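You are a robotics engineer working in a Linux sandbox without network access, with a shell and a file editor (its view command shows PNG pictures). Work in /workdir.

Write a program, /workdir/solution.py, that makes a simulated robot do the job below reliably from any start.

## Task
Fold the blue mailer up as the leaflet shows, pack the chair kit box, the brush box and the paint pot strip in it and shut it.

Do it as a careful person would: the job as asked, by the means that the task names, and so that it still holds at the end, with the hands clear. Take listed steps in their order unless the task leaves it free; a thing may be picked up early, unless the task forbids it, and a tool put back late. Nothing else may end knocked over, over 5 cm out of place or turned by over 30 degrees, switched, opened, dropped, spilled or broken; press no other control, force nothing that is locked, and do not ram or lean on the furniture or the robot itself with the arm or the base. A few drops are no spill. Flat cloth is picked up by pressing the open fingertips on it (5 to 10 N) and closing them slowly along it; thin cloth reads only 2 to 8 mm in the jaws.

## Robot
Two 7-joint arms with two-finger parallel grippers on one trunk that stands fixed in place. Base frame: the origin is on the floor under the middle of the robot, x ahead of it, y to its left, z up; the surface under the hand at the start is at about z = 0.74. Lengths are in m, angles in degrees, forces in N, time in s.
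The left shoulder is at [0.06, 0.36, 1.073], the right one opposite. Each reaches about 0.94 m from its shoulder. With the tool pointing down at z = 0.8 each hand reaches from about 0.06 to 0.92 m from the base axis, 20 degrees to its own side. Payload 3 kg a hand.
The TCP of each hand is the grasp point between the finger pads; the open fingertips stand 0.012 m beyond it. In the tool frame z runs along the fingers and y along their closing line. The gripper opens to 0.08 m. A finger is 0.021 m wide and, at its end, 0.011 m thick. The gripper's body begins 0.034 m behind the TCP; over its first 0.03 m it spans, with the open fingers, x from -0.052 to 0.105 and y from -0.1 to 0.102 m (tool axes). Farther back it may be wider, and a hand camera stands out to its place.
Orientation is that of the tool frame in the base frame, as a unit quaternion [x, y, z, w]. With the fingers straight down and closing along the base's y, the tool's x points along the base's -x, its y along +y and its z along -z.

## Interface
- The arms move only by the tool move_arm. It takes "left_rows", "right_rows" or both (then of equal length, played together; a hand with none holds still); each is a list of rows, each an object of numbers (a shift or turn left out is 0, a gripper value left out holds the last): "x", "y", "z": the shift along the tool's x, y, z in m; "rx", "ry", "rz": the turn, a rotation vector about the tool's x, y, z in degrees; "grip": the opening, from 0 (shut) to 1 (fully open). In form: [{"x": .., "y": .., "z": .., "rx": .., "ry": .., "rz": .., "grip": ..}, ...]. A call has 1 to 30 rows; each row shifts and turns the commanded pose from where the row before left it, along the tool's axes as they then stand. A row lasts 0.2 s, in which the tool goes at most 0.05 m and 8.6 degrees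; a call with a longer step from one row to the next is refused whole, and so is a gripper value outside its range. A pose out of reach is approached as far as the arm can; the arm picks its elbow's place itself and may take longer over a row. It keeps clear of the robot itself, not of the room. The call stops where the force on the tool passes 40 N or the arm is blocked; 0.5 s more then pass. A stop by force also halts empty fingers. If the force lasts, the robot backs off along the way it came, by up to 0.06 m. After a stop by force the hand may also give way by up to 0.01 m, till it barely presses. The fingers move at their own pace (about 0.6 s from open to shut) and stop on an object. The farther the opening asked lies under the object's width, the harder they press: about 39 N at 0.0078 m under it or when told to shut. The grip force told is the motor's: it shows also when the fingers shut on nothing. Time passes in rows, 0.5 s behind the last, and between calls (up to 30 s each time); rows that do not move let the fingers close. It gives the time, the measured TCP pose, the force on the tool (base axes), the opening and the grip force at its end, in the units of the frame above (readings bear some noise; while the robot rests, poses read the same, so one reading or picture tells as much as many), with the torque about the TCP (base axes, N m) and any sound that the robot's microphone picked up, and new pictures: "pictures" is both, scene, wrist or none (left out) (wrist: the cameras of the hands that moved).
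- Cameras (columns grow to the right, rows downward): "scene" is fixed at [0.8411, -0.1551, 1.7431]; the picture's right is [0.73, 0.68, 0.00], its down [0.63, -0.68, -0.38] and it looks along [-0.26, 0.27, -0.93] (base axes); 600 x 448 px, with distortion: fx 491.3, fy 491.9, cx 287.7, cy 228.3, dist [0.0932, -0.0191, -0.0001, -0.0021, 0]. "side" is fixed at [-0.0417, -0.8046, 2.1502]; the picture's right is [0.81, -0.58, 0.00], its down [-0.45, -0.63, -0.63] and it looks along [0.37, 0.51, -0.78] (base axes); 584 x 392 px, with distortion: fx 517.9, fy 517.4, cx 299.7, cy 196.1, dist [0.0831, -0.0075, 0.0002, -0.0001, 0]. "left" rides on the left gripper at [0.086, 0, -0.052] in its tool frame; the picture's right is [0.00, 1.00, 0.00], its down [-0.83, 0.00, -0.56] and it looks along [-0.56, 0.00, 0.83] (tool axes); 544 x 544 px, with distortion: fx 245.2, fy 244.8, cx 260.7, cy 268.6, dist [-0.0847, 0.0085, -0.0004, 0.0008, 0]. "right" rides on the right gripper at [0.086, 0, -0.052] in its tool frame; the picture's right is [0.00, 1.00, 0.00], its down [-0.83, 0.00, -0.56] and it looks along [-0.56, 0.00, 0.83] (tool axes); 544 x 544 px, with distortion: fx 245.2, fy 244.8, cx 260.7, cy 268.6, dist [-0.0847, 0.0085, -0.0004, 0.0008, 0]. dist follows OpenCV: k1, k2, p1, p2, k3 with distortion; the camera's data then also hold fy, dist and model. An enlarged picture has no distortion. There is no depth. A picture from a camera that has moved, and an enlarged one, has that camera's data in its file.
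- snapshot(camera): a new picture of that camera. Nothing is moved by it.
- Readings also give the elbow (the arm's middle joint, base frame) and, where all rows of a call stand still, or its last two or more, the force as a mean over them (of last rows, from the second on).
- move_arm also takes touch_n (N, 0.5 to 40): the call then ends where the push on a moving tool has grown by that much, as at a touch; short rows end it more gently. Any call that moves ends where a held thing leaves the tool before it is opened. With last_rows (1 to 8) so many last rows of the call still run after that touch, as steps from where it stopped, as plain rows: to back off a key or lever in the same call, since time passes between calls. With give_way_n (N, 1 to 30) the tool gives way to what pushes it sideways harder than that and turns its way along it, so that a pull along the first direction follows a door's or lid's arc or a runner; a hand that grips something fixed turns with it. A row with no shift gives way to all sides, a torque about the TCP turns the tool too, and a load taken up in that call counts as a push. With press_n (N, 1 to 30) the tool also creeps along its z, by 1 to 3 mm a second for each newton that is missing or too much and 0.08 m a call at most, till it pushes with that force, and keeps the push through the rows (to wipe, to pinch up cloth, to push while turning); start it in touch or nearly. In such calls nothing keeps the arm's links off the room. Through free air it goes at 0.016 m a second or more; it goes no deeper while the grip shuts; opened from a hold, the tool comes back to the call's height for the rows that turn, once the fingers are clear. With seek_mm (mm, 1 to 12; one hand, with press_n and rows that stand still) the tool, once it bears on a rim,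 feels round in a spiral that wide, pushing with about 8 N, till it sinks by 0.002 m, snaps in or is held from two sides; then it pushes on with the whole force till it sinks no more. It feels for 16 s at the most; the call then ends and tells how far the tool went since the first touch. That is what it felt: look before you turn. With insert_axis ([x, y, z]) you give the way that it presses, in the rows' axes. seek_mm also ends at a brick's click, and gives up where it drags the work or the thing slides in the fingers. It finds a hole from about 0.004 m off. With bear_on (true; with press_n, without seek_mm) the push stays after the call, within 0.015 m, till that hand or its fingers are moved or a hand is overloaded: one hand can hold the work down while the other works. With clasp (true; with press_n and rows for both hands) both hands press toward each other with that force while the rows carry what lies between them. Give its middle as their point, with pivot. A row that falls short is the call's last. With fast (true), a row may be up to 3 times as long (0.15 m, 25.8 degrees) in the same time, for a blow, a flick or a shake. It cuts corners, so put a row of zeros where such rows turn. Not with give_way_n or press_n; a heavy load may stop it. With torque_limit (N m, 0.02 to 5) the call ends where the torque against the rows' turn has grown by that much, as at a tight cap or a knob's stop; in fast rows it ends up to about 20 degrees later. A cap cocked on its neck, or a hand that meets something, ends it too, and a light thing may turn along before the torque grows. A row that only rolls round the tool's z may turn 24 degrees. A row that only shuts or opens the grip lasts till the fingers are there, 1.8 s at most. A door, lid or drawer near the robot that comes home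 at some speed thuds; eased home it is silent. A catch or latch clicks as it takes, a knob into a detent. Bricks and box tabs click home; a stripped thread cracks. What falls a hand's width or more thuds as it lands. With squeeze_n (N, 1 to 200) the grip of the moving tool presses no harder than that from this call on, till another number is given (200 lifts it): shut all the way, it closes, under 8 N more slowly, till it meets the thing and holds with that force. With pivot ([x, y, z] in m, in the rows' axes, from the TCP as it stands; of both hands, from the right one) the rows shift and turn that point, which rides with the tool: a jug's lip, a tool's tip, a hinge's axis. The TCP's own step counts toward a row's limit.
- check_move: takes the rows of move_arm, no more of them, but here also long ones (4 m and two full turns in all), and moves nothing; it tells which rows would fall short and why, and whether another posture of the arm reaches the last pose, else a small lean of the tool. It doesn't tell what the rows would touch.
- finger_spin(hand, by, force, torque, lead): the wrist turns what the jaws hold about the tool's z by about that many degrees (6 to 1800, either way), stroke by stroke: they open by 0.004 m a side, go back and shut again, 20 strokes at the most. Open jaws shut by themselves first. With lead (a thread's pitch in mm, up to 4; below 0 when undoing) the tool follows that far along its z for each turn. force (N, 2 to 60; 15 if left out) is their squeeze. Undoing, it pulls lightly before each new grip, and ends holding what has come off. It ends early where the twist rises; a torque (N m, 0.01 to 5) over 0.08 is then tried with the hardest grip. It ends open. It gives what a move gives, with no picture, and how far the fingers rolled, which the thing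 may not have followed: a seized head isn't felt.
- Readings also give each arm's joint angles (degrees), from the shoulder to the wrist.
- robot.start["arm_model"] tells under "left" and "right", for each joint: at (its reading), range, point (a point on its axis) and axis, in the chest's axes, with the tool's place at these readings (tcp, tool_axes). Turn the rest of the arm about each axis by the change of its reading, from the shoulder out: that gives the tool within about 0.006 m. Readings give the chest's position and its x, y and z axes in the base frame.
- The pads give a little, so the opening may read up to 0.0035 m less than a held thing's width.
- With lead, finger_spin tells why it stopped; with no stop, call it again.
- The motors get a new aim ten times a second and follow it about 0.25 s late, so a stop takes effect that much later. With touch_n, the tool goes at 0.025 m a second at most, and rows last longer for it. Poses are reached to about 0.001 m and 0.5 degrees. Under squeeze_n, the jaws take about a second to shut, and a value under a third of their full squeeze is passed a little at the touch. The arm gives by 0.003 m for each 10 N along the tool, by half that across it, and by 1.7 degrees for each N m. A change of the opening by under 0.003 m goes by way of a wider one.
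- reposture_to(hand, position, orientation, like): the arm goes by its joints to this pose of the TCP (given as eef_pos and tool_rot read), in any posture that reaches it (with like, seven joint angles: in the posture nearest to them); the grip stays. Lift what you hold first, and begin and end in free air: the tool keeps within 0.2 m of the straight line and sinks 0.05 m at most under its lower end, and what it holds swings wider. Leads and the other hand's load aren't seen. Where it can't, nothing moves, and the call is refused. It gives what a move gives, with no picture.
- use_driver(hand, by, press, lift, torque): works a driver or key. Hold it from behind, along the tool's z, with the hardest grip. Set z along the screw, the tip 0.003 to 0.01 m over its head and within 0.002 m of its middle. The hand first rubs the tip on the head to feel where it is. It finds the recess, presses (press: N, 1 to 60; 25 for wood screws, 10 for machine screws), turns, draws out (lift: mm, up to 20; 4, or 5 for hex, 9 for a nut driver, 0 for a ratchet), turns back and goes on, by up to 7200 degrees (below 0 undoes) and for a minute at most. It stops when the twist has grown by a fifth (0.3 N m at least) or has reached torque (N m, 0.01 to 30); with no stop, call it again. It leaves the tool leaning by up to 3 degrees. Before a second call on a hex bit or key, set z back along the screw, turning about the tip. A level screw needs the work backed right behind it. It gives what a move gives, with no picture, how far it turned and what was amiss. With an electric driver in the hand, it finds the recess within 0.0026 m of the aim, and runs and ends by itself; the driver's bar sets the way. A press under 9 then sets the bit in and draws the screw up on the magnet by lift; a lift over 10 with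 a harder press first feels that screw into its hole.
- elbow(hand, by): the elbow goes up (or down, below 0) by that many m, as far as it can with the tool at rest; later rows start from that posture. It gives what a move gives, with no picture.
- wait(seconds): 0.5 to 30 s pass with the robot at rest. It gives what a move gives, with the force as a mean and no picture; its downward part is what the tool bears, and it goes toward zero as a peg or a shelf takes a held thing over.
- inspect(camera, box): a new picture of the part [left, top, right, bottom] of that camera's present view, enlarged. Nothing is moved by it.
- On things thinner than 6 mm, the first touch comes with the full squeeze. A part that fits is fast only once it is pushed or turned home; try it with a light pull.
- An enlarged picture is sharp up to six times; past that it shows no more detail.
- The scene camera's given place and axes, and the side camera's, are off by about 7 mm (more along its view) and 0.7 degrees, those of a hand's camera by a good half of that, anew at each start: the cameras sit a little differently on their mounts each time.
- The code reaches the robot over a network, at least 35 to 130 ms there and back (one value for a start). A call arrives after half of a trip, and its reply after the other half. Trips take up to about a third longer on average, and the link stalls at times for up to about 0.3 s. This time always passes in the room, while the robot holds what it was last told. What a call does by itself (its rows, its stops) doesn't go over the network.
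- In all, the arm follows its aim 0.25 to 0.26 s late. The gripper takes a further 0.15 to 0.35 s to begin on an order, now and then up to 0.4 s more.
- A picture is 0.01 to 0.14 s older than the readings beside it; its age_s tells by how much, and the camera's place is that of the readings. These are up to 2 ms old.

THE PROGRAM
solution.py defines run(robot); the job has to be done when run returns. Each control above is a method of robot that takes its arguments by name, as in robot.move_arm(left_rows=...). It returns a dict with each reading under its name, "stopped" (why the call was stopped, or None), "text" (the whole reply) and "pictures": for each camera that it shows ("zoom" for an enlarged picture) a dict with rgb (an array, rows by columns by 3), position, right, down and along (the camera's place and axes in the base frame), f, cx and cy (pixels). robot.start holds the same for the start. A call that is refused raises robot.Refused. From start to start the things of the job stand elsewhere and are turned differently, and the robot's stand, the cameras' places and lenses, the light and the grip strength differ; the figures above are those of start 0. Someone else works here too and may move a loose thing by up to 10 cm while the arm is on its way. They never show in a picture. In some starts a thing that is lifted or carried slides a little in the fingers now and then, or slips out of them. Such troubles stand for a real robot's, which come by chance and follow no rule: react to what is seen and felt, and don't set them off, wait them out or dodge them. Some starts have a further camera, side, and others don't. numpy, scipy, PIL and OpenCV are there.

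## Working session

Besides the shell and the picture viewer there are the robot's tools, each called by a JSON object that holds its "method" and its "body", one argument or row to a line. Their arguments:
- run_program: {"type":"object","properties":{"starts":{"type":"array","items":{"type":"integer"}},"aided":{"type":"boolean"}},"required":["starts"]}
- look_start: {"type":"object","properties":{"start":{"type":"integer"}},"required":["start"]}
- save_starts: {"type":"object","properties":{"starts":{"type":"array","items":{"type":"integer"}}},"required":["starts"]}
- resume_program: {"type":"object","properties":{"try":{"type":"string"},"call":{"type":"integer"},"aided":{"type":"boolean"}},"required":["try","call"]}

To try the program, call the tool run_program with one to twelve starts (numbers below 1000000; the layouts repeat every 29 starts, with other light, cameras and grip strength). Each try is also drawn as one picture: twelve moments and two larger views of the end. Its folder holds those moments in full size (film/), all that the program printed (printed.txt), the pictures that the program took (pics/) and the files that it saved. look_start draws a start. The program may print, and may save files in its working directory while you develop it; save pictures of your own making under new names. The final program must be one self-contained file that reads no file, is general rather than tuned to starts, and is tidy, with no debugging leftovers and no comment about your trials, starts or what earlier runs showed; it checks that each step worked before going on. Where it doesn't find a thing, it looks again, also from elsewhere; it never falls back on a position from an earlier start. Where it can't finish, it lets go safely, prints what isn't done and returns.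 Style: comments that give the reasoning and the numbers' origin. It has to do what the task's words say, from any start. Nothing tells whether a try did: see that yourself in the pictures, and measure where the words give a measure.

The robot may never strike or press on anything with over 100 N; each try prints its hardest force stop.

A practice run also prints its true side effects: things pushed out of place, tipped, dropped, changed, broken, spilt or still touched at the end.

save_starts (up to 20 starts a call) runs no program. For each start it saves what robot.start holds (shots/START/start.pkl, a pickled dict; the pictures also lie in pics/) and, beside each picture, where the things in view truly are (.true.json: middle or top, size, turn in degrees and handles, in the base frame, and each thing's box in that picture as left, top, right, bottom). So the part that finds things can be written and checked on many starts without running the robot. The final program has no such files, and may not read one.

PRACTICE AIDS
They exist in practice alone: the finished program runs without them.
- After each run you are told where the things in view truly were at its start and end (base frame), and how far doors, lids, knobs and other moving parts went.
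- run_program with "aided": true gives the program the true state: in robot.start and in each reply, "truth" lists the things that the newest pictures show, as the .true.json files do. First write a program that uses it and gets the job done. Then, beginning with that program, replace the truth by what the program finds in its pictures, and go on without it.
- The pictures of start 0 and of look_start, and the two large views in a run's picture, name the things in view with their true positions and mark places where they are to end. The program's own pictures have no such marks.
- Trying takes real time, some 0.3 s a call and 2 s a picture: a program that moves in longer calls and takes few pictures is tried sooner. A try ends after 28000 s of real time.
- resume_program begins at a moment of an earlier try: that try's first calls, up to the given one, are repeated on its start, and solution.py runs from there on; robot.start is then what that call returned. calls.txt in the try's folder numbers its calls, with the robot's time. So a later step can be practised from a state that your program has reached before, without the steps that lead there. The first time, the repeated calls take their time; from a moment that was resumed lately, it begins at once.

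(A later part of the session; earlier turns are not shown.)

```bash
cd /workdir; ls dev dev/src dev/v; wc -l dev/src/*; cat dev/build
```

```text
dev:
build
ch.py
ch_old.py
ch_old2.py
e1.py
e10.py
e11.py
e12.py
e13.py
e14.py
e15.py
e16.py
e17.py
e18.py
e19.py
e2.py
e20.py
e21.py
e22.py
e23.py
e24.py
e25.py
e26.py
e27.py
e28.py
e29.py
e3.py
e30.py
e31.py
e4.py
e5.py
e6.py
e7.py
e8.py
e9.py
ed.py
f
lay.py
layouts.py
layouts2.py
lg
lib.py
lint.py
mk.sh
ortho.py
pics
real.py
rs.py
rs2.py
rsum
sheet.py
sim.py
sm
src
t1.py
v
vis0.py
vt.py

dev/src:
a_base.py
b_card.py
c_eyes.py
c_spy.py
c_truth.py
c_vision.py
d_plan.py
e_job.py
m.py
m_survey.py
z_dev.py

dev/v:
075
076
077
   262 dev/src/a_base.py
    86 dev/src/b_card.py
   264 dev/src/c_eyes.py
    38 dev/src/c_spy.py
    26 dev/src/c_truth.py
   193 dev/src/c_vision.py
   134 dev/src/d_plan.py
   846 dev/src/e_job.py
    24 dev/src/m.py
     2 dev/src/m_survey.py
    81 dev/src/z_dev.py
  1956 total
#!/bin/bash
# build [truth|vision] [main.py]
cd /workdir/dev/src; cat a_base.py b_card.py c_vision.py c_eyes.py $([ "$1" = truth ] && echo c_truth.py || echo c_spy.py) d_plan.py e_job.py z_dev.py $2 > /workdir/solution.py; python3 /workdir/dev/lint.py /workdir/solution.py; python3 -m py_compile /workdir/solution.py
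```

```bash
cd /workdir; cat dev/src/a_base.py dev/src/b_card.py
```

```text
"""Fold the blue mailer as its leaflet shows, pack the three things in it and shut it.

The blank is slid to the table's edge, where a finger gets under its front wall.  From then on
one hand holds the box while the other folds.  A crease springs back to about 0.63 of its
deepest fold, so each flap is folded well past its place first.  Before and after each step the
hand cameras fit a jointed model of the card, which gives the box's place and tells whether the
step worked.

Lengths are in mm, angles in degrees, forces in N.  Most poses are written in the box's frame:
origin on the table under the middle of the floor panel, x to the right, y toward the lid.
"""
import contextlib
import itertools
import re

import cv2
import numpy as np
from scipy import ndimage, sparse
from scipy.optimize import least_squares
from scipy.sparse.csgraph import dijkstra
from scipy.spatial.transform import Rotation

X, Y, Z = np.eye(3)
LEFT, RIGHT = -1, 1              # also the sign of x on that side of the box
FRONT, BACK = -1, 1              # the sign of y
NAME = {LEFT: 'left', RIGHT: 'right'}
TABLE = 740.0                    # height of the table top, from the robot's description
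SHOULDER = {LEFT: np.array([60.0, 360.0]), RIGHT: np.array([60.0, -360.0])}
SHOULDER_HEIGHT = 333.0          # over the table
REACH = 790.0                    # from the shoulder to the wrist, with the elbow still a little bent
WRIST = 207.0                    # from the TCP back to the wrist's axes
FINGER_END = 12.0                # the fingertips stand this far beyond the TCP
FINGER_HALF = 10.5               # half a finger's width
FINGER_THICK = 11.0


class Trouble(Exception):
    """A step did not go as planned."""


# ---------------------------------------------------------------------------------- geometry

def cs(angle):
    return np.cos(np.radians(angle)), np.sin(np.radians(angle))


def unit(v):
    return np.asarray(v, float) / np.linalg.norm(v)


def wrap(angle):
    return (angle + 180) % 360 - 180


def rot(axis, angle):
    return cv2.Rodrigues(unit(axis) * np.radians(angle))[0]


def axes(z, y):
    """Tool axes with the fingers along z and their closing line as near to y as it can be."""
    z = unit(z)
    y = unit(y - z * (y @ z))
    return np.column_stack([np.cross(y, z), y, z])


def leaning(azimuth, lean):
    """Tool axes with the hand's body leaning toward the azimuth, its camera on the upper side."""
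    return rot(Z, azimuth) @ rot(Y, lean) @ axes(-Z, Y)


def outward(side):
    """The azimuth that points away from the box on this side."""
    return 90 - 90 * side


def between(keys, count):
    """Rows of numbers that run through the keys, count to each stretch, the first key left out."""
    keys = np.array(keys, float)
    return [a + (b - a) * k / count for a, b in zip(keys, keys[1:]) for k in range(1, count + 1)]


class Pose:
    """Place and axes of the TCP, with an opening of the jaws if that is to change."""

    def __init__(self, p, R, gap=None):
        self.p, self.R, self.gap = np.array(p, float), R, gap

    def moved(self, x=0.0, y=0.0, z=0.0):
        return Pose(self.p + (x, y, z), self.R)

    def back(self, distance):
        return Pose(self.p - distance * self.R[:, 2], self.R)

    def opened(self, gap):
        return Pose(self.p, self.R, gap)


def tip(point, R, x=0.0, y=0.0, gap=None):
    """The pose that brings the spot (x, y) of the plane of the fingertips' ends to the point."""
    return Pose(np.asarray(point, float) - R @ (x, y, FINGER_END), R, gap)


class Frame:
    """A frame that lies on the table."""

    def __init__(self, x, y, yaw):
        self.x, self.y, self.yaw = x, y, yaw
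        self.origin, self.R = np.array([x, y, TABLE]), rot(Z, yaw)

    def point(self, p):
        return self.origin + np.asarray(p, float) @ self.R.T

    def local(self, p):
        return (np.asarray(p, float) - self.origin) @ self.R

    def pose(self, pose):
        return Pose(self.point(pose.p), self.R @ pose.R, pose.gap)

    def local_pose(self, pose):
        return Pose(self.local(pose.p), self.R.T @ pose.R, pose.gap)


ROOM = Frame(0.0, 0.0, 0.0)      # the base frame, with z counted from the table top


# ------------------------------------------------------------------------------------ motion

class Arms:
    """Moves the hands through poses given in self.frame, or in a frame named in the call."""

    GIVE = np.array([0.15, 0.15, 0.3])       # mm a newton along the tool's axes

    def __init__(self, robot):
        self.robot, self.reading, self.frame = robot, robot.start, ROOM
        self.aim, self.doubt, self.heard = {}, {}, ''
        for side in NAME:
            self.catch_up(side)

    def call(self, control, **arguments):
        try:
            reply = getattr(self.robot, control)(**arguments)
        except self.robot.Refused as refusal:
            raise Trouble(f'{control} was refused: {refusal}')
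        if 'left_eef_pos' in reply:
            self.reading = reply
        self.heard += ''.join(line for line in reply['text'].split('\n') if line.startswith('heard'))
        return reply

    def measured(self, side):
        """The hand's pose in the base frame."""
        name = NAME[side]
        return Pose(1000 * np.array(self.reading[name + '_eef_pos']),
                    Rotation.from_quat(self.reading[name + '_tool_rot']).as_matrix())

    def pose(self, side):
        return self.frame.local_pose(self.measured(side))

    def aimed(self, side):
        return self.frame.local_pose(self.aim[side])

    def force(self, side):
        return np.array(self.reading[NAME[side] + '_contact_force']) @ self.frame.R

    def gap(self, side):
        return 1000 * self.reading[NAME[side] + '_finger_gap']

    def spare_roll(self, side):
        """How far the wrist's last joint is from its upper end."""
        return self.robot.start['arm_model'][NAME[side]]['range'][6][1] - self.reading[NAME[side] + '_joint angles'][6]

    def holds_card(self, side):
        return 1.5 < self.gap(side) < 5.5        # the card reads 2.5 to 3

    def holds_thing(self, side):
        return self.gap(side) > 14 and self.reading[NAME[side] + '_grasp_force'] > 15 and self.measured(side).R[2, 2] < -0.95

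    def loaded(self, side):
        return np.linalg.norm(self.force(side)) > 2.5        # a free hand reads up to 2 N

    def catch_up(self, side):
        """Rows count from the commanded pose: the measured one plus what the arm gives."""
        pose = self.measured(side)
        if self.loaded(side):
            pose.p -= pose.R @ (self.GIVE * (pose.R.T @ self.frame.R @ self.force(side)))
        self.aim[side], self.doubt[side] = pose, 2.0

    def refine(self, side):
        """Each move ends about 0.6 mm off at random, so a free hand's readings are averaged in."""
        aim, pose, share = self.aim[side], self.measured(side), self.doubt[side] / (self.doubt[side] + 0.4)
        self.aim[side] = Pose(aim.p + share * (pose.p - aim.p),
                              aim.R @ cv2.Rodrigues(share * cv2.Rodrigues(aim.R.T @ pose.R)[0])[0])
        self.doubt[side] = (1 - share) * self.doubt[side] + 0.06

    def together(self, paths, step=40.0, turn=7.0, frame=None, **options):
        """Moves the hands in step through their lists of poses; tells whether a touch has ended the move."""
        frame = frame or self.frame
        rows, ends, at = {s: [] for s in paths}, {s: [] for s in paths}, dict(self.aim)
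        for goals in zip(*paths.values()):
            goals = dict(zip(paths, map(frame.pose, goals)))
            spin = {s: Rotation.from_matrix(at[s].R.T @ g.R).as_rotvec(degrees=True) for s, g in goals.items()}
            count = max(1, *(int(np.ceil(max(np.linalg.norm(g.p - at[s].p) / step, np.linalg.norm(spin[s]) / turn)))
                             for s, g in goals.items()))
            for side, goal in goals.items():
                shift, twist = (goal.p - at[side].p) / count, spin[side] / count
                for k in range(count):
                    row = dict(zip(('x', 'y', 'z', 'rx', 'ry', 'rz'),
                                   map(float, [*(at[side].R.T @ shift / 1000), *twist])))
                    if k == 0 and goal.gap is not None:
                        row['grip'] = float(np.clip(goal.gap / 80, 0, 1))
                    at[side] = Pose(at[side].p + shift, at[side].R @ cv2.Rodrigues(np.radians(twist))[0], goal.gap)
                    rows[side].append(row)
                    ends[side].append(at[side])
        for first in range(0, len(next(iter(rows.values()))), 30):
            part = slice(first, first + 30)
            reply = self.call('move_arm', **{NAME[s] + '_rows': rows[s][part] for s in paths}, **options)
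            stop, short = reply['stopped'], 'out of reach' in reply['text']
            miss = max(np.linalg.norm(self.measured(s).p - ends[s][part][-1].p) for s in paths)
            for side in paths:
                self.aim[side] = ends[side][part][-1]
                if stop or short or 'press_n' in options:
                    self.catch_up(side)
                elif not self.loaded(side):
                    self.refine(side)
            if stop and 'left the tool' in stop:     # card that springs in the jaws passes for a lost load
                row = first + max(int((re.findall(r'stopped in row (\d+)', reply['text']) or [1])[0]) - 1, 1)
                rest = {side: [ROOM.local_pose(end) for end in ends[side][row:]] for side in paths}
                return self.together(rest, step, turn, ROOM, **options)
            if stop and 'as much as was asked' not in stop:
                raise Trouble(stop)
            if short and miss > 4 and 'press_n' not in options:
                raise Trouble('a pose was out of reach')
            if stop:
                return True
        return False

    def go(self, side, *poses, **options):
        return self.together({side: poses}, **options)

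    def grip(self, side, gap, **options):
        self.go(side, self.aimed(side).opened(gap), **options)

    def press(self, side, *forces, way=-Z, rows=5, **options):
        """Pushes with each force in turn.  A first touch above 6 N would overshoot to a force stop."""
        for force in forces:
            here = self.aimed(side)
            self.go(side, *[here] * rows, press_n=force, insert_axis=[float(v) for v in here.R.T @ way], **options)

    def reposture(self, side, pose, joints):
        """Goes to the pose through free air, in the arm's posture nearest to these joint angles."""
        pose = self.frame.pose(pose)
        self.call('reposture_to', hand=NAME[side], position=[float(v) for v in pose.p / 1000],
                  orientation=[float(v) for v in Rotation.from_matrix(pose.R).as_quat()], like=list(joints))
        self.catch_up(side)

    def relax(self, side):
        """An elbow that has swung round stays so, and would meet the other arm: brings it back up."""
        if abs(self.reading[NAME[side] + '_joint angles'][0]) > 80:      # the shoulder is turned over
            self.reposture(side, self.aimed(side), (0, 0, 0, 125, 0, 50, 0))
        x, y = unit(self.measured(side).back(WRIST).p[:2] - SHOULDER[side])
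        if abs((1000 * np.array(self.reading[NAME[side] + '_elbow'][:2]) - SHOULDER[side]) @ (-y, x)) > 45:
            self.call('elbow', hand=NAME[side], by=0.2)
            self.catch_up(side)

# ---------------------------------------------------------------------------------- the card
# The die-cut as measured in enlarged pictures.  The card is 3 thick and creased at mid depth.

HALF_CARD = 1.5
HALF_WIDTH, HALF_DEPTH = 88.2, 51.5          # of the floor panel
FRONT_HEIGHT, BACK_HEIGHT, LID_LENGTH = 65.5, 67.1, 99.5
EAR_CREASE, WING_CREASE = 85.0, 77.2         # their distance from the middle
MIDDLE = np.array([0.0, 47.0, 0.0])          # about the blank's centre of area
END = {FRONT: 'front', BACK: 'back'}


def part(side, name):
    return f'{NAME[side]} {name}'


def ear(side, end):
    return part(side, END[end] + ' ear')


def side_wall(side):
    return tuple(part(side, name) for name in ('outer wall', 'wall top', 'inner wall'))


def rectangle(x0, x1, y0, y1):
    return [(x0, y0), (x1, y0), (x1, y1), (x0, y1)]


def cut_panels():
    """name: (parent, way from the crease to the free edge, the crease's distance that way, outline)."""
    tuck = [(72.5, 218.1), (72.5, 259), (69.6, 270), (61.5, 278), (50.5, 281)]
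    flap = [(85, 54.3), (127, 54.3), (132, 59), (132, 101), (107, 114.5), (85, 116)]
    wing = [(77.2, 121.7), (86.7, 122.5), (96.4, 125.8), (105.6, 131.1), (115.8, 140), (125.6, 150.3),
            (135, 163), (135, 191), (77.2, 212.2)]
    panels = {'floor': (None, Y, 0, rectangle(-88.2, 88.2, -51.5, 51.5)),
              'front wall': ('floor', -Y, 51.5, rectangle(-85, 85, -117, -51.5)),
              'back wall': ('floor', Y, 51.5, rectangle(-85, 85, 51.5, 118.6)),
              'lid': ('back wall', Y, 118.6, rectangle(-77.5, 77.5, 118.6, 218.1)),
              'tuck flap': ('lid', Y, 218.1, tuck + [(-x, y) for x, y in tuck[::-1]])}
    for side in NAME:
        for name, parent, crease, outline in (
                ('front ear', 'front wall', 85, [(x, -y) for x, y in flap]),
                ('back ear', 'back wall', 85, flap),
                ('lid wing', 'lid', 77.2, wing),
                ('outer wall', 'floor', 88.2, rectangle(88.2, 155.3, -52.7, 52.7)),
                ('wall top', part(side, 'outer wall'), 155.3, rectangle(155.3, 162.2, -48.7, 48.7)),
                ('inner wall', part(side, 'wall top'), 162.2,
                 [(162.2, -48.5), (226.5, -45.6), (226.5, 45.6), (162.2, 48.5)])):
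            panels[part(side, name)] = (parent, side * X, crease, [(side * x, y) for x, y in outline])
    return panels


PANELS = cut_panels()
SPINE = ('front wall', 'back wall', 'lid', 'tuck flap')      # these creases shift a little in any step
FLAT = {name: 0.0 for name in PANELS if name != 'floor'}


def outline_points(spacing):
    """Points along the edges of all panels of the flat blank."""
    points = []
    for _, _, _, outline in PANELS.values():
        for a, b in zip(np.array(outline, float), np.roll(outline, -1, axis=0)):
            points += list(np.linspace(a, b, int(np.linalg.norm(b - a) / spacing) + 1, endpoint=False))
    return np.array(points)


def on_lid(back, lid, along, off=0.0):
    """(y, z) of the point that lies along the lid from its crease and off its inner face."""
    c, s = cs(back + lid)
    return np.array([HALF_DEPTH + BACK_HEIGHT * cs(back)[0] + along * c - off * s,
                     HALF_CARD + BACK_HEIGHT * cs(back)[1] + along * s + off * c])


# The things to pack, with length and width.  Side by side they are wider than the box, so they
# are stacked, the widest first.
THINGS = {'chair kit box': (112, 52), 'brush box': (125, 32), 'paint pot strip': (108, 22)}
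THING_HEIGHT = 16.0
BOARD_HALF, BOARD_HEIGHT = (75.0, 125.0), 12.0       # the board that they lie on
# Their coloured patches: colour, place along the thing, length, width, and how far down it reaches.
PATCHES = {'chair kit box': [('tan', 0, 112, 52, THING_HEIGHT)], 'brush box': [('red', 0, 125, 32, THING_HEIGHT)],
           'paint pot strip': [(colour, 21.6 * (k - 2), 12, 12, 0)
                               for k, colour in enumerate(('red', 'yellow', 'green', 'blue', 'black'))]}
# Least and greatest (hue, saturation, brightness against the table's).
COLOURS = {'red': ((-25, 0.22, 0.1), (16, 1, 9)), 'tan': ((22, 0.1, 0.1), (95, 0.8, 9)),
           'yellow': ((38, 0.25, 0.5), (75, 1, 9)), 'green': ((90, 0.15, 0.3), (170, 1, 9)),
           'blue': ((200, 0.35, 0.5), (245, 1, 9)), 'black': ((-60, 0, 0), (300, 0.4, 0.5))}
```

```bash
cd /workdir; cat dev/src/c_vision.py; cat dev/src/c_eyes.py
```

```text
# ------------------------------------------------------------------------------------ seeing

CAMERA_AT, CAMERA_ALONG = np.array([86.0, 0.0, -52.0]), unit((-0.563, 0.0, 0.826))     # in the tool frame
SIZE = 680           # of a picture once its lens distortion is taken out
BLUE = 0.22          # (b - r) / (b + r) is about 0.45 on the card and under 0.1 on table, board and hands


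def camera_pose(eye, target):
    """The hand's pose for a level picture from the eye toward the target, the fingers hanging down."""
    along = unit(target - eye)
    R = axes(along, np.cross(Z, along)) @ axes(CAMERA_ALONG, Y).T
    return Pose(eye - R @ CAMERA_AT, R)


def viewpoint(side, target, azimuth, distance, height):
    """A camera pose round the target, drawn toward the shoulder as far as the arm's reach needs."""
    for pull in range(0, 400, 15):
        eye = target + (*(distance * np.array(cs(azimuth))), height)
        eye[:2] += pull * unit(SHOULDER[side] - eye[:2])
        pose = camera_pose(eye, target + 0.25 * height * Z)
        if np.linalg.norm(pose.back(WRIST).p[:2] - SHOULDER[side]) < REACH - 40:
            break
    return pose


def arm_balls(arms, side, own):
    """Balls (x, y, z, radius) that cover the fingers, and of the other arm all up to its elbow."""
    hand, gap = arms.measured(side), arms.gap(side)
    balls = [(0, way * (gap / 2 + y), z, r) for way in (-1, 1) for y, z, r in ((5, 3, 15), (9, -12, 15), (15, -27, 17))]
    if not own:
        balls += [(0, y, -62, 42) for y in (-70, -35, 0, 35, 70)] + [(0, 0, z, 58) for z in (-95, -145, -200)]
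        balls += [(60, 0, -80, 30), (95, 0, -62, 30)]
    balls = [(*(hand.p + hand.R @ ball[:3]), ball[3]) for ball in balls]
    elbow = 1000 * np.array(arms.reading[NAME[side] + '_elbow'])
    return balls + ([] if own else [(*p, 80) for p in np.linspace(hand.back(WRIST).p, elbow, 7)])


def sample(image, pixels, border=0.0):
    return ndimage.map_coordinates(image, [pixels[..., 1], pixels[..., 0]], order=1, cval=border)


class View:
    """A hand camera's picture, straightened and with the table's colour taken for white."""

    def __init__(self, picture, side, mounts, balls):
        self.side, self.mounts, self.f = side, mounts, picture['f']
        self.given = 1000 * np.array(picture['position']), np.array([picture[k] for k in ('right', 'down', 'along')])
        lens = np.array([[self.f, 0, picture['cx']], [0, picture.get('fy', self.f), picture['cy']], [0, 0, 1]])
        plain = np.array([[self.f, 0, SIZE / 2], [0, self.f, SIZE / 2], [0, 0, 1]])
        maps = cv2.initUndistortRectifyMap(lens, np.array(picture.get('dist', [0.0] * 5)), None, plain,
                                           (SIZE, SIZE), cv2.CV_32FC1)
        rgb = np.asarray(picture['rgb'], np.float32)
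        seen = cv2.erode(cv2.remap(np.ones(rgb.shape[:2], np.uint8), *maps, cv2.INTER_NEAREST), np.ones((7, 7)))
        seen[int(SIZE / 2 + 0.68 * self.f):] = 0         # the hand's own body
        for *centre, radius in balls:
            p = self.local(np.array(centre))
            if p[2] > max(0.5 * radius, 0.4 * np.linalg.norm(p)):
                cv2.circle(seen, tuple(map(int, self.project(np.array(centre)))),
                           int(self.f * radius * np.linalg.norm(p) / p[2] ** 2), 0, -1)
        self.seen = seen.astype(np.float32)
        rgb = cv2.GaussianBlur(cv2.remap(rgb, *maps, cv2.INTER_CUBIC), (0, 0), 0.6).clip(0)
        pixels = rgb[seen > 0]
        pixels = pixels[(pixels.max(1) < 250) & (pixels.min(1) > 0.7 * pixels.max(1))]
        self.white = np.median(pixels[pixels.min(1) >= np.median(pixels.min(1))], axis=0)
        self.rgb = rgb / self.white
        self.chroma = self.rgb[..., 2] - self.rgb[..., 0]
        self.blue = self.chroma / (self.rgb[..., 2] + self.rgb[..., 0] + 0.06)

    def coloured(self, colour, white, glare):
        """1 where the picture has this colour, and glare where it is too bright to tell.

        A close view shows no table, so the camera's colour of the table is given.
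        """
        cast = self.white / white
        hsv = cv2.cvtColor((self.rgb * cast / cast.mean()).astype(np.float32), cv2.COLOR_RGB2HSV)
        hsv[..., 0] = (hsv[..., 0] + 60) % 360 - 60
        within = ((hsv >= COLOURS[colour][0]) & (hsv <= COLOURS[colour][1])).all(2)
        return np.maximum(within, glare * ((self.rgb * self.white).max(2) > 245)).astype(np.float32)

    def camera(self, mount=None):
        """Place and axes (as rows), put right by the error of the mount: a shift and a turn."""
        mount = self.mounts[self.side] if mount is None else mount
        place, rows = self.given
        return place + mount[:3] @ rows, cv2.Rodrigues(np.radians(mount[3:]))[0] @ rows

    def local(self, points, mount=None):
        place, rows = self.camera(mount)
        return (points - place) @ rows.T

    def project(self, points, mount=None):
        p = self.local(points, mount)
        return SIZE / 2 + self.f * p[..., :2] / np.maximum(p[..., 2:], 1.0)

    def flatten(self, image, xs, ys, z):
        """The image laid out on the level z over the table, x down the rows and y along them."""
        pixels = self.project(np.stack(np.meshgrid(xs, ys, [TABLE + z], indexing='ij'), -1)[:, :, 0])
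        return cv2.remap(image, pixels.clip(-9, 2 * SIZE).astype(np.float32), None, cv2.INTER_LINEAR)


class Card:
    """The jointed model of the mailer.  A state is (x, y, yaw) and then each crease's angle."""

    def __init__(self):
        self.names = list(PANELS)
        self.corners = np.zeros((len(PANELS), 10, 3))
        self.walls = np.zeros((len(PANELS), 10, 3))      # each outline as half planes
        rim = []
        for k, (_, _, _, outline) in enumerate(PANELS.values()):
            outline = np.array(outline, float)
            self.corners[k, :, :2] = outline[np.minimum(np.arange(10), len(outline) - 1)]
            for j, (a, b) in enumerate(zip(outline, np.roll(outline, -1, axis=0))):
                out = unit((b[1] - a[1], a[0] - b[0]))
                out *= np.sign(out @ (a - outline.mean(0)))
                self.walls[k, j] = (*out, -out @ a)
                count = max(1, round(np.linalg.norm(b - a) / 6))
                rim += [(k, *(a + (b - a) * (i + 0.5) / count), 0, *out, 0) for i in range(count)]
        rim = np.array(rim)
        rim = rim[~((abs(rim[:, 1]) < 16) & (rim[:, 2] < -110))]         # the thumb notch
        self.owner, self.rim, self.out = rim[:, 0].astype(int), rim[:, 1:4], rim[:, 4:]
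        beyond = np.c_[(self.rim + 0.8 * self.out)[:, :2], np.ones(len(rim))]
        self.creased = ((self.walls @ beyond.T).max(1) <= 0).any(0)
        self.rim += self.creased[:, None] * self.out     # a fold bulges past its crease

    def panels(self, state):
        """Axes and origin of the flat blank's frame as each panel carries it."""
        Rs, origins = [rot(Z, state[2])], [np.array([state[0], state[1], TABLE + HALF_CARD])]
        for (parent, way, crease, _), angle in zip(list(PANELS.values())[1:], state[3:]):
            R, origin = Rs[self.names.index(parent)], origins[self.names.index(parent)]
            Rs.append(R @ cv2.Rodrigues(np.radians(angle) * np.array([way[1], -way[0], 0.0]))[0])
            origins.append(origin + (R - Rs[-1]) @ (crease * way))
        return np.array(Rs), np.array(origins)

    def points(self, panels, which, local):
        Rs, origins = panels
        return np.einsum('nij,nj->ni', Rs[self.owner[which]], local) + origins[self.owner[which]]

    def crossings(self, panels, eye, points):
        """For each panel and point, the share of the way at which the line of sight meets the panel."""
        Rs, origins = panels
        start, way = np.einsum('kij,ki->kj', Rs, eye - origins), (points - eye) @ Rs
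        share = -start[:, None, 2] / (way[..., 2] + 1e-9)
        spot = start[:, None] + share[..., None] * way
        spot[..., 2] = 1
        return np.where(((spot @ self.walls.transpose(0, 2, 1)).max(2) <= 0) & (share > 0), share, np.inf)

    def edges(self, view, state):
        """Rim points where blue should end in this view: at a brown cut edge, or before the background.

        Gives their numbers, their places on the panels, their pixels and the way out of the blue.
        """
        panels, eye, every = self.panels(state), view.camera()[0], np.arange(len(self.rim))
        Rs = panels[0][self.owner]
        to_eye = np.einsum('nij,ni->nj', Rs, eye - self.points(panels, every, self.rim))
        distance = np.linalg.norm(to_eye, axis=1)
        facing, cut = to_eye[:, 2] / distance, (to_eye * self.out).sum(1) / distance
        local = self.rim + np.sign(facing)[:, None] * HALF_CARD * Z
        points, past = self.points(panels, every, local), self.points(panels, every, local + 3 * self.out)
        before, behind = self.crossings(panels, eye, points), self.crossings(panels, eye, past)
        before = np.minimum(before, self.crossings(panels, eye, self.points(panels, every, local - 5 * self.out)))
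        before[self.owner, every] = behind[self.owner, every] = np.inf
        pixels = view.project(points)
        along = view.project(self.points(panels, every, local + np.cross(self.out, Z))) - pixels
        way = along[:, ::-1] * (1, -1) / (np.linalg.norm(along, axis=1)[:, None] + 1e-9)
        way *= np.sign(((view.project(past) - pixels) * way).sum(1))[:, None]
        good = (before.min(0) > 1 - 1 / distance) & (abs(facing) > 0.12) & (sample(view.seen, pixels) > 0.99)
        good &= np.isinf(behind.min(0)) | (~self.creased & (cut > 0.3) & (behind.min(0) > 1 + 4 / distance))
        return every[good], local[good], pixels[good], way[good]

    def cover(self, view, state):
        """The pixels that the card covers."""
        Rs, origins = self.panels(state)
        mask = np.zeros((SIZE, SIZE), np.uint8)
        for outline in view.project(self.corners @ Rs.transpose(0, 2, 1) + origins[:, None]):
            cv2.fillConvexPoly(mask, (outline.clip(-4000, 4000) * 8).astype(np.int32), 1, shift=3)
        return mask > 0


def find_edges(view, pixels, way, band):
    """How far along each way the blue ends, within the band; and whether it does."""
    steps = np.arange(-band - 2, band + 2.1, 0.5)
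    line = pixels[:, None] + steps[:, None] * way[:, None]
    chroma, blue, seen = (sample(image, line) for image in (view.chroma, view.blue, view.seen))
    drop = (chroma[:, 2:-6] - chroma[:, 6:-2]) / np.maximum(chroma[:, :-8], 0.08)
    fall = chroma[:, 2:-6] - chroma[:, 6:-2]
    peak = (fall >= chroma[:, 1:-7] - chroma[:, 5:-3]) & (fall > chroma[:, 3:-5] - chroma[:, 7:-1])
    edge = peak & (drop > 0.25) & (blue[:, :-8] > BLUE) & (seen[:, 8:] > 0.99)
    edge &= np.minimum(blue[:, 6:-2], blue[:, 8:]) < 0.7 * blue[:, :-8]
    nearest = np.where(edge, abs(steps[4:-4]), np.inf).argmin(1)
    rows = np.arange(len(pixels))
    a, b, c = (chroma[rows, nearest + 2 + k] - chroma[rows, nearest + 6 + k] for k in (-1, 0, 1))
    return steps[4 + nearest] + np.clip(0.25 * (c - a) / np.maximum(2 * b - a - c, 1e-9), -0.5, 0.5), edge.any(1)


class Eyes:
    """Finds things in the hand cameras' pictures."""

    XS, YS, CELL = np.arange(200.0, 1150.0, 4.0), np.arange(-700.0, 800.0, 4.0), 4.0     # the map of the table

    def __init__(self, arms):
        self.arms, self.card = arms, Card()
        self.mounts = {side: np.zeros(6) for side in NAME}
        self.white, self.distances, self.board = {}, None, None

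    def shoot(self, sides):
        arms = self.arms
        views = [View(arms.call('snapshot', camera=NAME[side])['pictures'][NAME[side]], side, self.mounts,
                      arm_balls(arms, side, True) + arm_balls(arms, -side, False)) for side in sides]
        for view in views:       # a camera's first picture shows mostly table
            self.white.setdefault(view.side, view.white)
        return views

    # ------------------------------------------------------------------- fitting the model

    def matches(self, views, state, band):
        """For each view: rim points, their places, the way across the edge and where the edge was found."""
        found = []
        for view in views:
            which, local, pixels, way = self.card.edges(view, state)
            offset, ok = find_edges(view, pixels, way, band)
            found.append((which[ok], local[ok], way[ok], ((pixels * way).sum(1) + offset)[ok]))
        return found

    def misses(self, views, found, state, mounts):
        panels = self.card.panels(state)
        return np.concatenate([(view.project(self.card.points(panels, which, local), mounts[view.side]) * way).sum(1) - at
                               for view, (which, local, way, at) in zip(views, found)])

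    def settle(self, views, state, prior, spread, bands, calibrate=False):
        """Gauss-Newton steps that lay the model's edges on the pictures', searching ever nearer.

        Only numbers with a spread are moved.  With calibrate the cameras' mounts are fitted too.
        """
        count = len(state)
        guess = np.r_[state, self.mounts[LEFT], self.mounts[RIGHT]]
        prior = np.r_[prior, np.zeros(12)]
        spread = np.r_[spread, np.tile([3, 3, 3, 0.4, 0.4, 0.4], 2) * calibrate]     # as the robot's description says
        free = np.flatnonzero(spread)

        def misses(v):
            return self.misses(views, found, v[:count], {LEFT: v[count:count + 6], RIGHT: v[count + 6:]})

        for band in bands:
            found = self.matches(views, guess[:count], band)
            miss = misses(guess)
            slopes = np.array([(misses(guess + 0.1 * (np.arange(len(guess)) == k)) - miss) / 0.1 for k in free]).T
            step, noise = np.zeros(len(free)), band / 2
            for _ in range(3):       # strays are weighed down
                weight = 1 / (noise ** 2 + 4 * (miss + slopes @ step) ** 2)
                step = -np.linalg.solve(slopes.T @ (weight[:, None] * slopes) + np.diag(spread[free] ** -2.0),
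                                        slopes.T @ (weight * miss) + (guess - prior)[free] / spread[free] ** 2)
            guess[free] += step
            self.mounts.update({LEFT: guess[count:count + 6].copy(), RIGHT: guess[count + 6:].copy()})
        return guess[:count]

    def merit(self, views, state, band=1.5):
        """How well the state explains the pictures, and the share of its edges that are found."""
        merit, hits = 0.0, []
        for view in views:
            cover = self.card.cover(view, state)
            merit += (view.seen[cover] * np.sign(view.blue[cover] - BLUE)).sum() / 40
            _, _, pixels, way = self.card.edges(view, state)
            hits += list(find_edges(view, pixels, way, band)[1])
        return merit + 2 * sum(hits) - len(hits), sum(hits) / max(len(hits), 40)

    # ----------------------------------------------------------------------- the flat blank

    def lay_out(self, views, images, z):
        """The mean of the images on the table's map, and where any view shows it."""
        seen = [view.flatten(view.seen, self.XS, self.YS, z) > 0.99 for view in views]
        total = sum(view.flatten(image, self.XS, self.YS, z) * s for view, image, s in zip(views, images, seen))
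        return total / np.maximum(sum(seen), 1), sum(seen) > 0

    def search_blank(self, views):
        """Tries the blank's shape at every place and turn on the map."""
        blue, _ = self.lay_out(views, [np.sign(view.blue - BLUE) for view in views], 3)
        best, half = (-np.inf,), 80
        blue = np.pad(blue.astype(np.float32), half)
        for yaw in range(0, 360, 4):
            shape = np.zeros((2 * half + 1,) * 2, np.uint8)
            for outline in (self.card.corners - MIDDLE) @ rot(Z, yaw).T / self.CELL + half:
                cv2.fillConvexPoly(shape, outline[:, 1::-1].round().astype(np.int32), 1)
            score = cv2.matchTemplate(blue, 2.0 * shape.astype(np.float32) - cv2.dilate(shape, np.ones((13, 13))), cv2.TM_CCORR)
            i, j = np.unravel_index(score.argmax(), score.shape)
            best = max(best, (score[i, j], self.XS[i], self.YS[j], yaw))
        return about_middle(*best[1:])

    def fit_blank(self, views, guess=None, calibrate=False):
        """The flat blank's frame, or None if the pictures do not all show it at one place."""
        spread = np.r_[50, 50, 20, np.zeros(len(FLAT))]
        for frame in ([guess] if guess else []) + [None]:
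            frame = frame or self.search_blank(views)
            state = np.r_[frame.x, frame.y, frame.yaw, np.zeros(len(FLAT))]
            state = self.settle(views, state, state, spread, (12, 8, 6, 6, 4, 2, 1.5, 1.5), calibrate)
            if min(self.merit([view], state)[1] for view in views) > 0.55:
                return Frame(state[0], state[1], wrap(state[2]))
        return None

    def look_round(self, frame, azimuths, heights):
        """Pictures of the blank from both hands."""
        middle = ROOM.local(frame.point(MIDDLE))
        self.arms.together({side: [viewpoint(side, middle, azimuth, 230, height).opened(80)]
                            for side, azimuth, height in zip(NAME, azimuths, heights)}, frame=ROOM)
        return self.shoot(NAME)

    def look_down(self, x):
        self.arms.together({side: [Pose((x, 30 - side * 200, 350), axes(-Z, Y), 80)] for side in NAME}, frame=ROOM)
        return self.shoot(NAME)

    def find_blank(self, guess):
        for azimuths in ((130, -130), (100, -150), (155, -100)):
            views = self.look_round(guess, azimuths, (300, 300))
            blank = self.fit_blank(views, guess)
            if blank:
                return blank
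            guess = self.search_blank(self.look_down(520))
        raise Trouble('the blank is not to be seen')

    def blank_still_at(self, blank):
        views = self.shoot(NAME)
        state = np.r_[blank.x, blank.y, blank.yaw, np.zeros(len(FLAT))]
        fit = self.settle(views, state, state, np.r_[20, 20, 10, np.zeros(len(FLAT))], (12, 8, 4, 3))
        return self.merit(views, fit)[1] > 0.4 and np.linalg.norm((fit - state)[:3] * (1, 1, 3)) < 6

    # ------------------------------------------------------------------------------ the box

    def scan(self, views, state, tries):
        """Each try is {place in the state: values}; of all their combinations the best one is kept."""
        for grid in tries:
            states = np.tile(state, (1 + np.prod([len(values) for values in grid.values()]), 1))
            states[1:, list(grid)] = list(itertools.product(*grid.values()))
            state = max(states, key=lambda s: self.merit(views, s, 3.5)[0] - 0.2 * abs(s - state).sum())
        return state

    def fit_box(self, sides, box, folds, loose):
        """The box's frame and the angles of the creases that may have moved; None if the model does not fit.

        The fit starts from each of the folds.  The loose creases may be at any angle that card rests at.
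        """
        views, names, best = self.shoot(sides), list(FLAT), (-np.inf,)

        def angles(*creases, step=8):
            return {3 + names.index(name): np.arange(-96 if name == 'lid' else -16, 101, step) for name in creases}

        for shift, turn in ((0, 0), (24, 8), (120, 40)):     # ever farther from where it should be
            spread = np.r_[15, 15, 15, [25 if name in loose else 8 if name in SPINE else 2 for name in names]]
            tries = [angles(name) for name in names if name in loose]
            if shift:
                slide = np.linspace(-1, 1, 9)
                tries = [{0: box.x + shift * slide, 1: box.y + shift * slide}, {2: box.yaw + turn * slide},
                         angles('back wall', 'lid', step=14), angles('lid', 'tuck flap', step=14)] + tries
            for fold in folds:
                start = state = np.r_[box.x, box.y, box.yaw, [fold[name] for name in names]]
                for bands in ((12, 8, 6, 4) if shift else (8, 6, 4), (4, 3, 2, 1.5, 1.5)):
                    state = self.scan(views, state, tries)
                    state = self.settle(views, state, np.where(spread > 8, state, start), spread, bands)
                best = max(best, (*self.merit(views, state), list(state)))
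            _, share, state = best
            if share > 0.57:     # a good fit finds 0.6 of a shut box's edges, 0.9 of an open one's
                return Frame(*state[:3]), {name: state[3 + k] for k, name in enumerate(names) if spread[3 + k] > 2}
            loose = (*loose, *SPINE)
        return None

    # --------------------------------------------------------------------------- the things

    def match_thing(self, views, name, near, within, top, yaws, cell):
        """The best (score, x, y, yaw) for the thing's patches, each with a rim of another colour."""
        half, rim = int(75 / cell), 4.0
        xs, ys = (middle + cell * np.arange(-half - within // cell, half + within // cell + 1) for middle in near)
        grid = cell * np.stack(np.meshgrid(*[np.arange(-half, half + 1)] * 2, indexing='ij'), -1)
        seen, maps, best = [view.flatten(view.seen, xs, ys, top) for view in views], [], (-np.inf,)
        for colour, *_, depth in PATCHES[name]:
            # What is coloured both on the level of a box's top and on that of its foot is its footprint.
            masks = [view.coloured(colour, self.white[view.side], 0.5 * (depth > 0)) for view in views]
            masks = [np.minimum(view.flatten(mask, xs, ys, top), view.flatten(mask, xs, ys, top - depth))
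                     for view, mask in zip(views, masks)]
            maps.append(sum(s * (2 * mask - 1) for s, mask in zip(seen, masks)) / np.maximum(sum(seen), 1))
        for yaw in yaws:
            score, local = 0.0, grid @ rot(Z, yaw)[:2, :2]
            for (_, place, length, width, _), shown in zip(PATCHES[name], maps):
                out = (abs(local - (place, 0)) - (length / 2, width / 2)).max(2)
                inner = np.clip(0.5 - out / cell, 0, 1)
                outer = np.clip(0.5 - (out - rim) / cell, 0, 1) - inner
                inner *= np.where(out > -rim, 1, 0.3)        # the print is in the middle
                shape = (inner / inner.sum() - outer / outer.sum()) / 2 / len(maps)
                score = score + cv2.matchTemplate(shown, shape.astype(np.float32), cv2.TM_CCORR)
            i, j = np.unravel_index(score.argmax(), score.shape)
            best = max(best, (score[i, j], xs[i + half], ys[j + half], yaw))
        return best

    def find_thing(self, views, name, near, within, top):
        """The frame of the thing whose top is that high, or None.  What is not the thing scores 0.2 at most."""
        _, x, y, yaw = self.match_thing(views, name, near, within, top, range(0, 360 if PATCHES[name][1:] else 180, 6), 3.0)
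        score, x, y, yaw = self.match_thing(views, name, (x, y), 6, top, yaw + np.arange(-5, 6), 1.0)
        return Frame(x, y, yaw) if score > 0.3 else None

    def top_at(self, thing):
        """The height of the top of a thing that lies there: on the board, or beside it."""
        return THING_HEIGHT + BOARD_HEIGHT * (abs(self.board.local(thing.origin)[:2]) < BOARD_HALF).all()

    # --------------------------------------------------------------------------- the table

    def find_table_edge(self, views):
        """The x at which the bright table top begins: the farthest strong step that runs along y."""
        xs, ys, found = np.arange(250.0, 680.0), np.arange(-350.0, 550.0, 5.0), []
        for view in views:
            light = np.log(view.flatten(view.rgb.min(2), xs, ys, 0) + 0.05)
            plain = view.flatten(view.seen * (view.blue < BLUE), xs, ys, 0) > 0.99
            usable = plain[6:] & plain[:-6]
            step = ((light[6:] - light[:-6]).clip(-0.5, 0.5) * usable).sum(1) / np.maximum(usable.sum(1), 40)
            if step.max() > 0.2:
                last = np.flatnonzero(step > 0.5 * step.max())[-1]
                near = slice(max(last - 7, 0), last + 2)
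                found.append(np.average(xs[3:-3][near], weights=step[near].clip(0) ** 2))
        return float(np.median(found)) if len(found) > 1 else None

    def find_obstacles(self, views, blank, edge):
        """Maps whatever on the table is coloured or has sharp edges, apart from the blank."""
        busy = []
        for view in views:
            light = np.log(view.rgb.mean(2) + 0.05)
            busy.append(((ndimage.gaussian_gradient_magnitude(light, 1.0) > 0.03)
                         | (np.ptp(view.rgb, axis=2) > 0.2 * view.rgb.max(2))).astype(np.float32))
        share, _ = self.lay_out(views, busy, 0)
        taken = (share > 0.45) & (self.XS[:, None] > edge + 10)
        card = np.zeros(taken.shape, np.uint8)
        for outline in (blank.point(self.card.corners)[..., :2] - (self.XS[0], self.YS[0])) / self.CELL:
            cv2.fillConvexPoly(card, outline[:, ::-1].round().astype(np.int32), 1)
        taken &= ~ndimage.binary_dilation(card, iterations=4)
        blobs, count = ndimage.label(ndimage.binary_closing(taken, iterations=2))
        taken = (np.bincount(blobs.ravel()) > 40)[blobs] & (blobs > 0)
        taken = ndimage.binary_fill_holes(taken)
        # The board and its things, within 180 of the red box, are low enough for a hand's body to pass over.
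        tall = taken & (np.hypot(self.XS[:, None] - self.board.x, self.YS - self.board.y) > 180)
        self.distances = [self.CELL * (ndimage.distance_transform_edt(~cells) - ndimage.distance_transform_edt(cells))
                          for cells in (taken, tall)]

    def clearance(self, points, tall=False):
        """How far these points are from the nearest obstacle, or the nearest tall one; below zero inside."""
        cells = np.moveaxis(points[..., :2] - (self.XS[0], self.YS[0]), -1, 0) / self.CELL
        return ndimage.map_coordinates(self.distances[tall], cells, order=1, mode='nearest')

    def survey(self):
        """The table's edge and the blank's frame.  Three views a hand also tell how its camera sits."""
        for x in (500, 580, 440):
            views = self.look_down(x)
            guess = self.search_blank(views)
            views += self.look_round(guess, (100, -150), (330, 270)) + self.look_round(guess, (155, -85), (270, 330))
            blank = self.fit_blank(views, guess, calibrate=True)
            edge = blank and self.find_table_edge(views)
            self.board = self.find_thing(views, 'brush box', (620, -100), 400, BOARD_HEIGHT + THING_HEIGHT)
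            if edge and self.board:      # the brush box lies in the board's middle
                self.find_obstacles(views, blank, edge)
                return edge, blank
            self.mounts.update({side: np.zeros(6) for side in NAME})
        raise Trouble('the blank, the brush box or the edge of the table is not to be seen')
```

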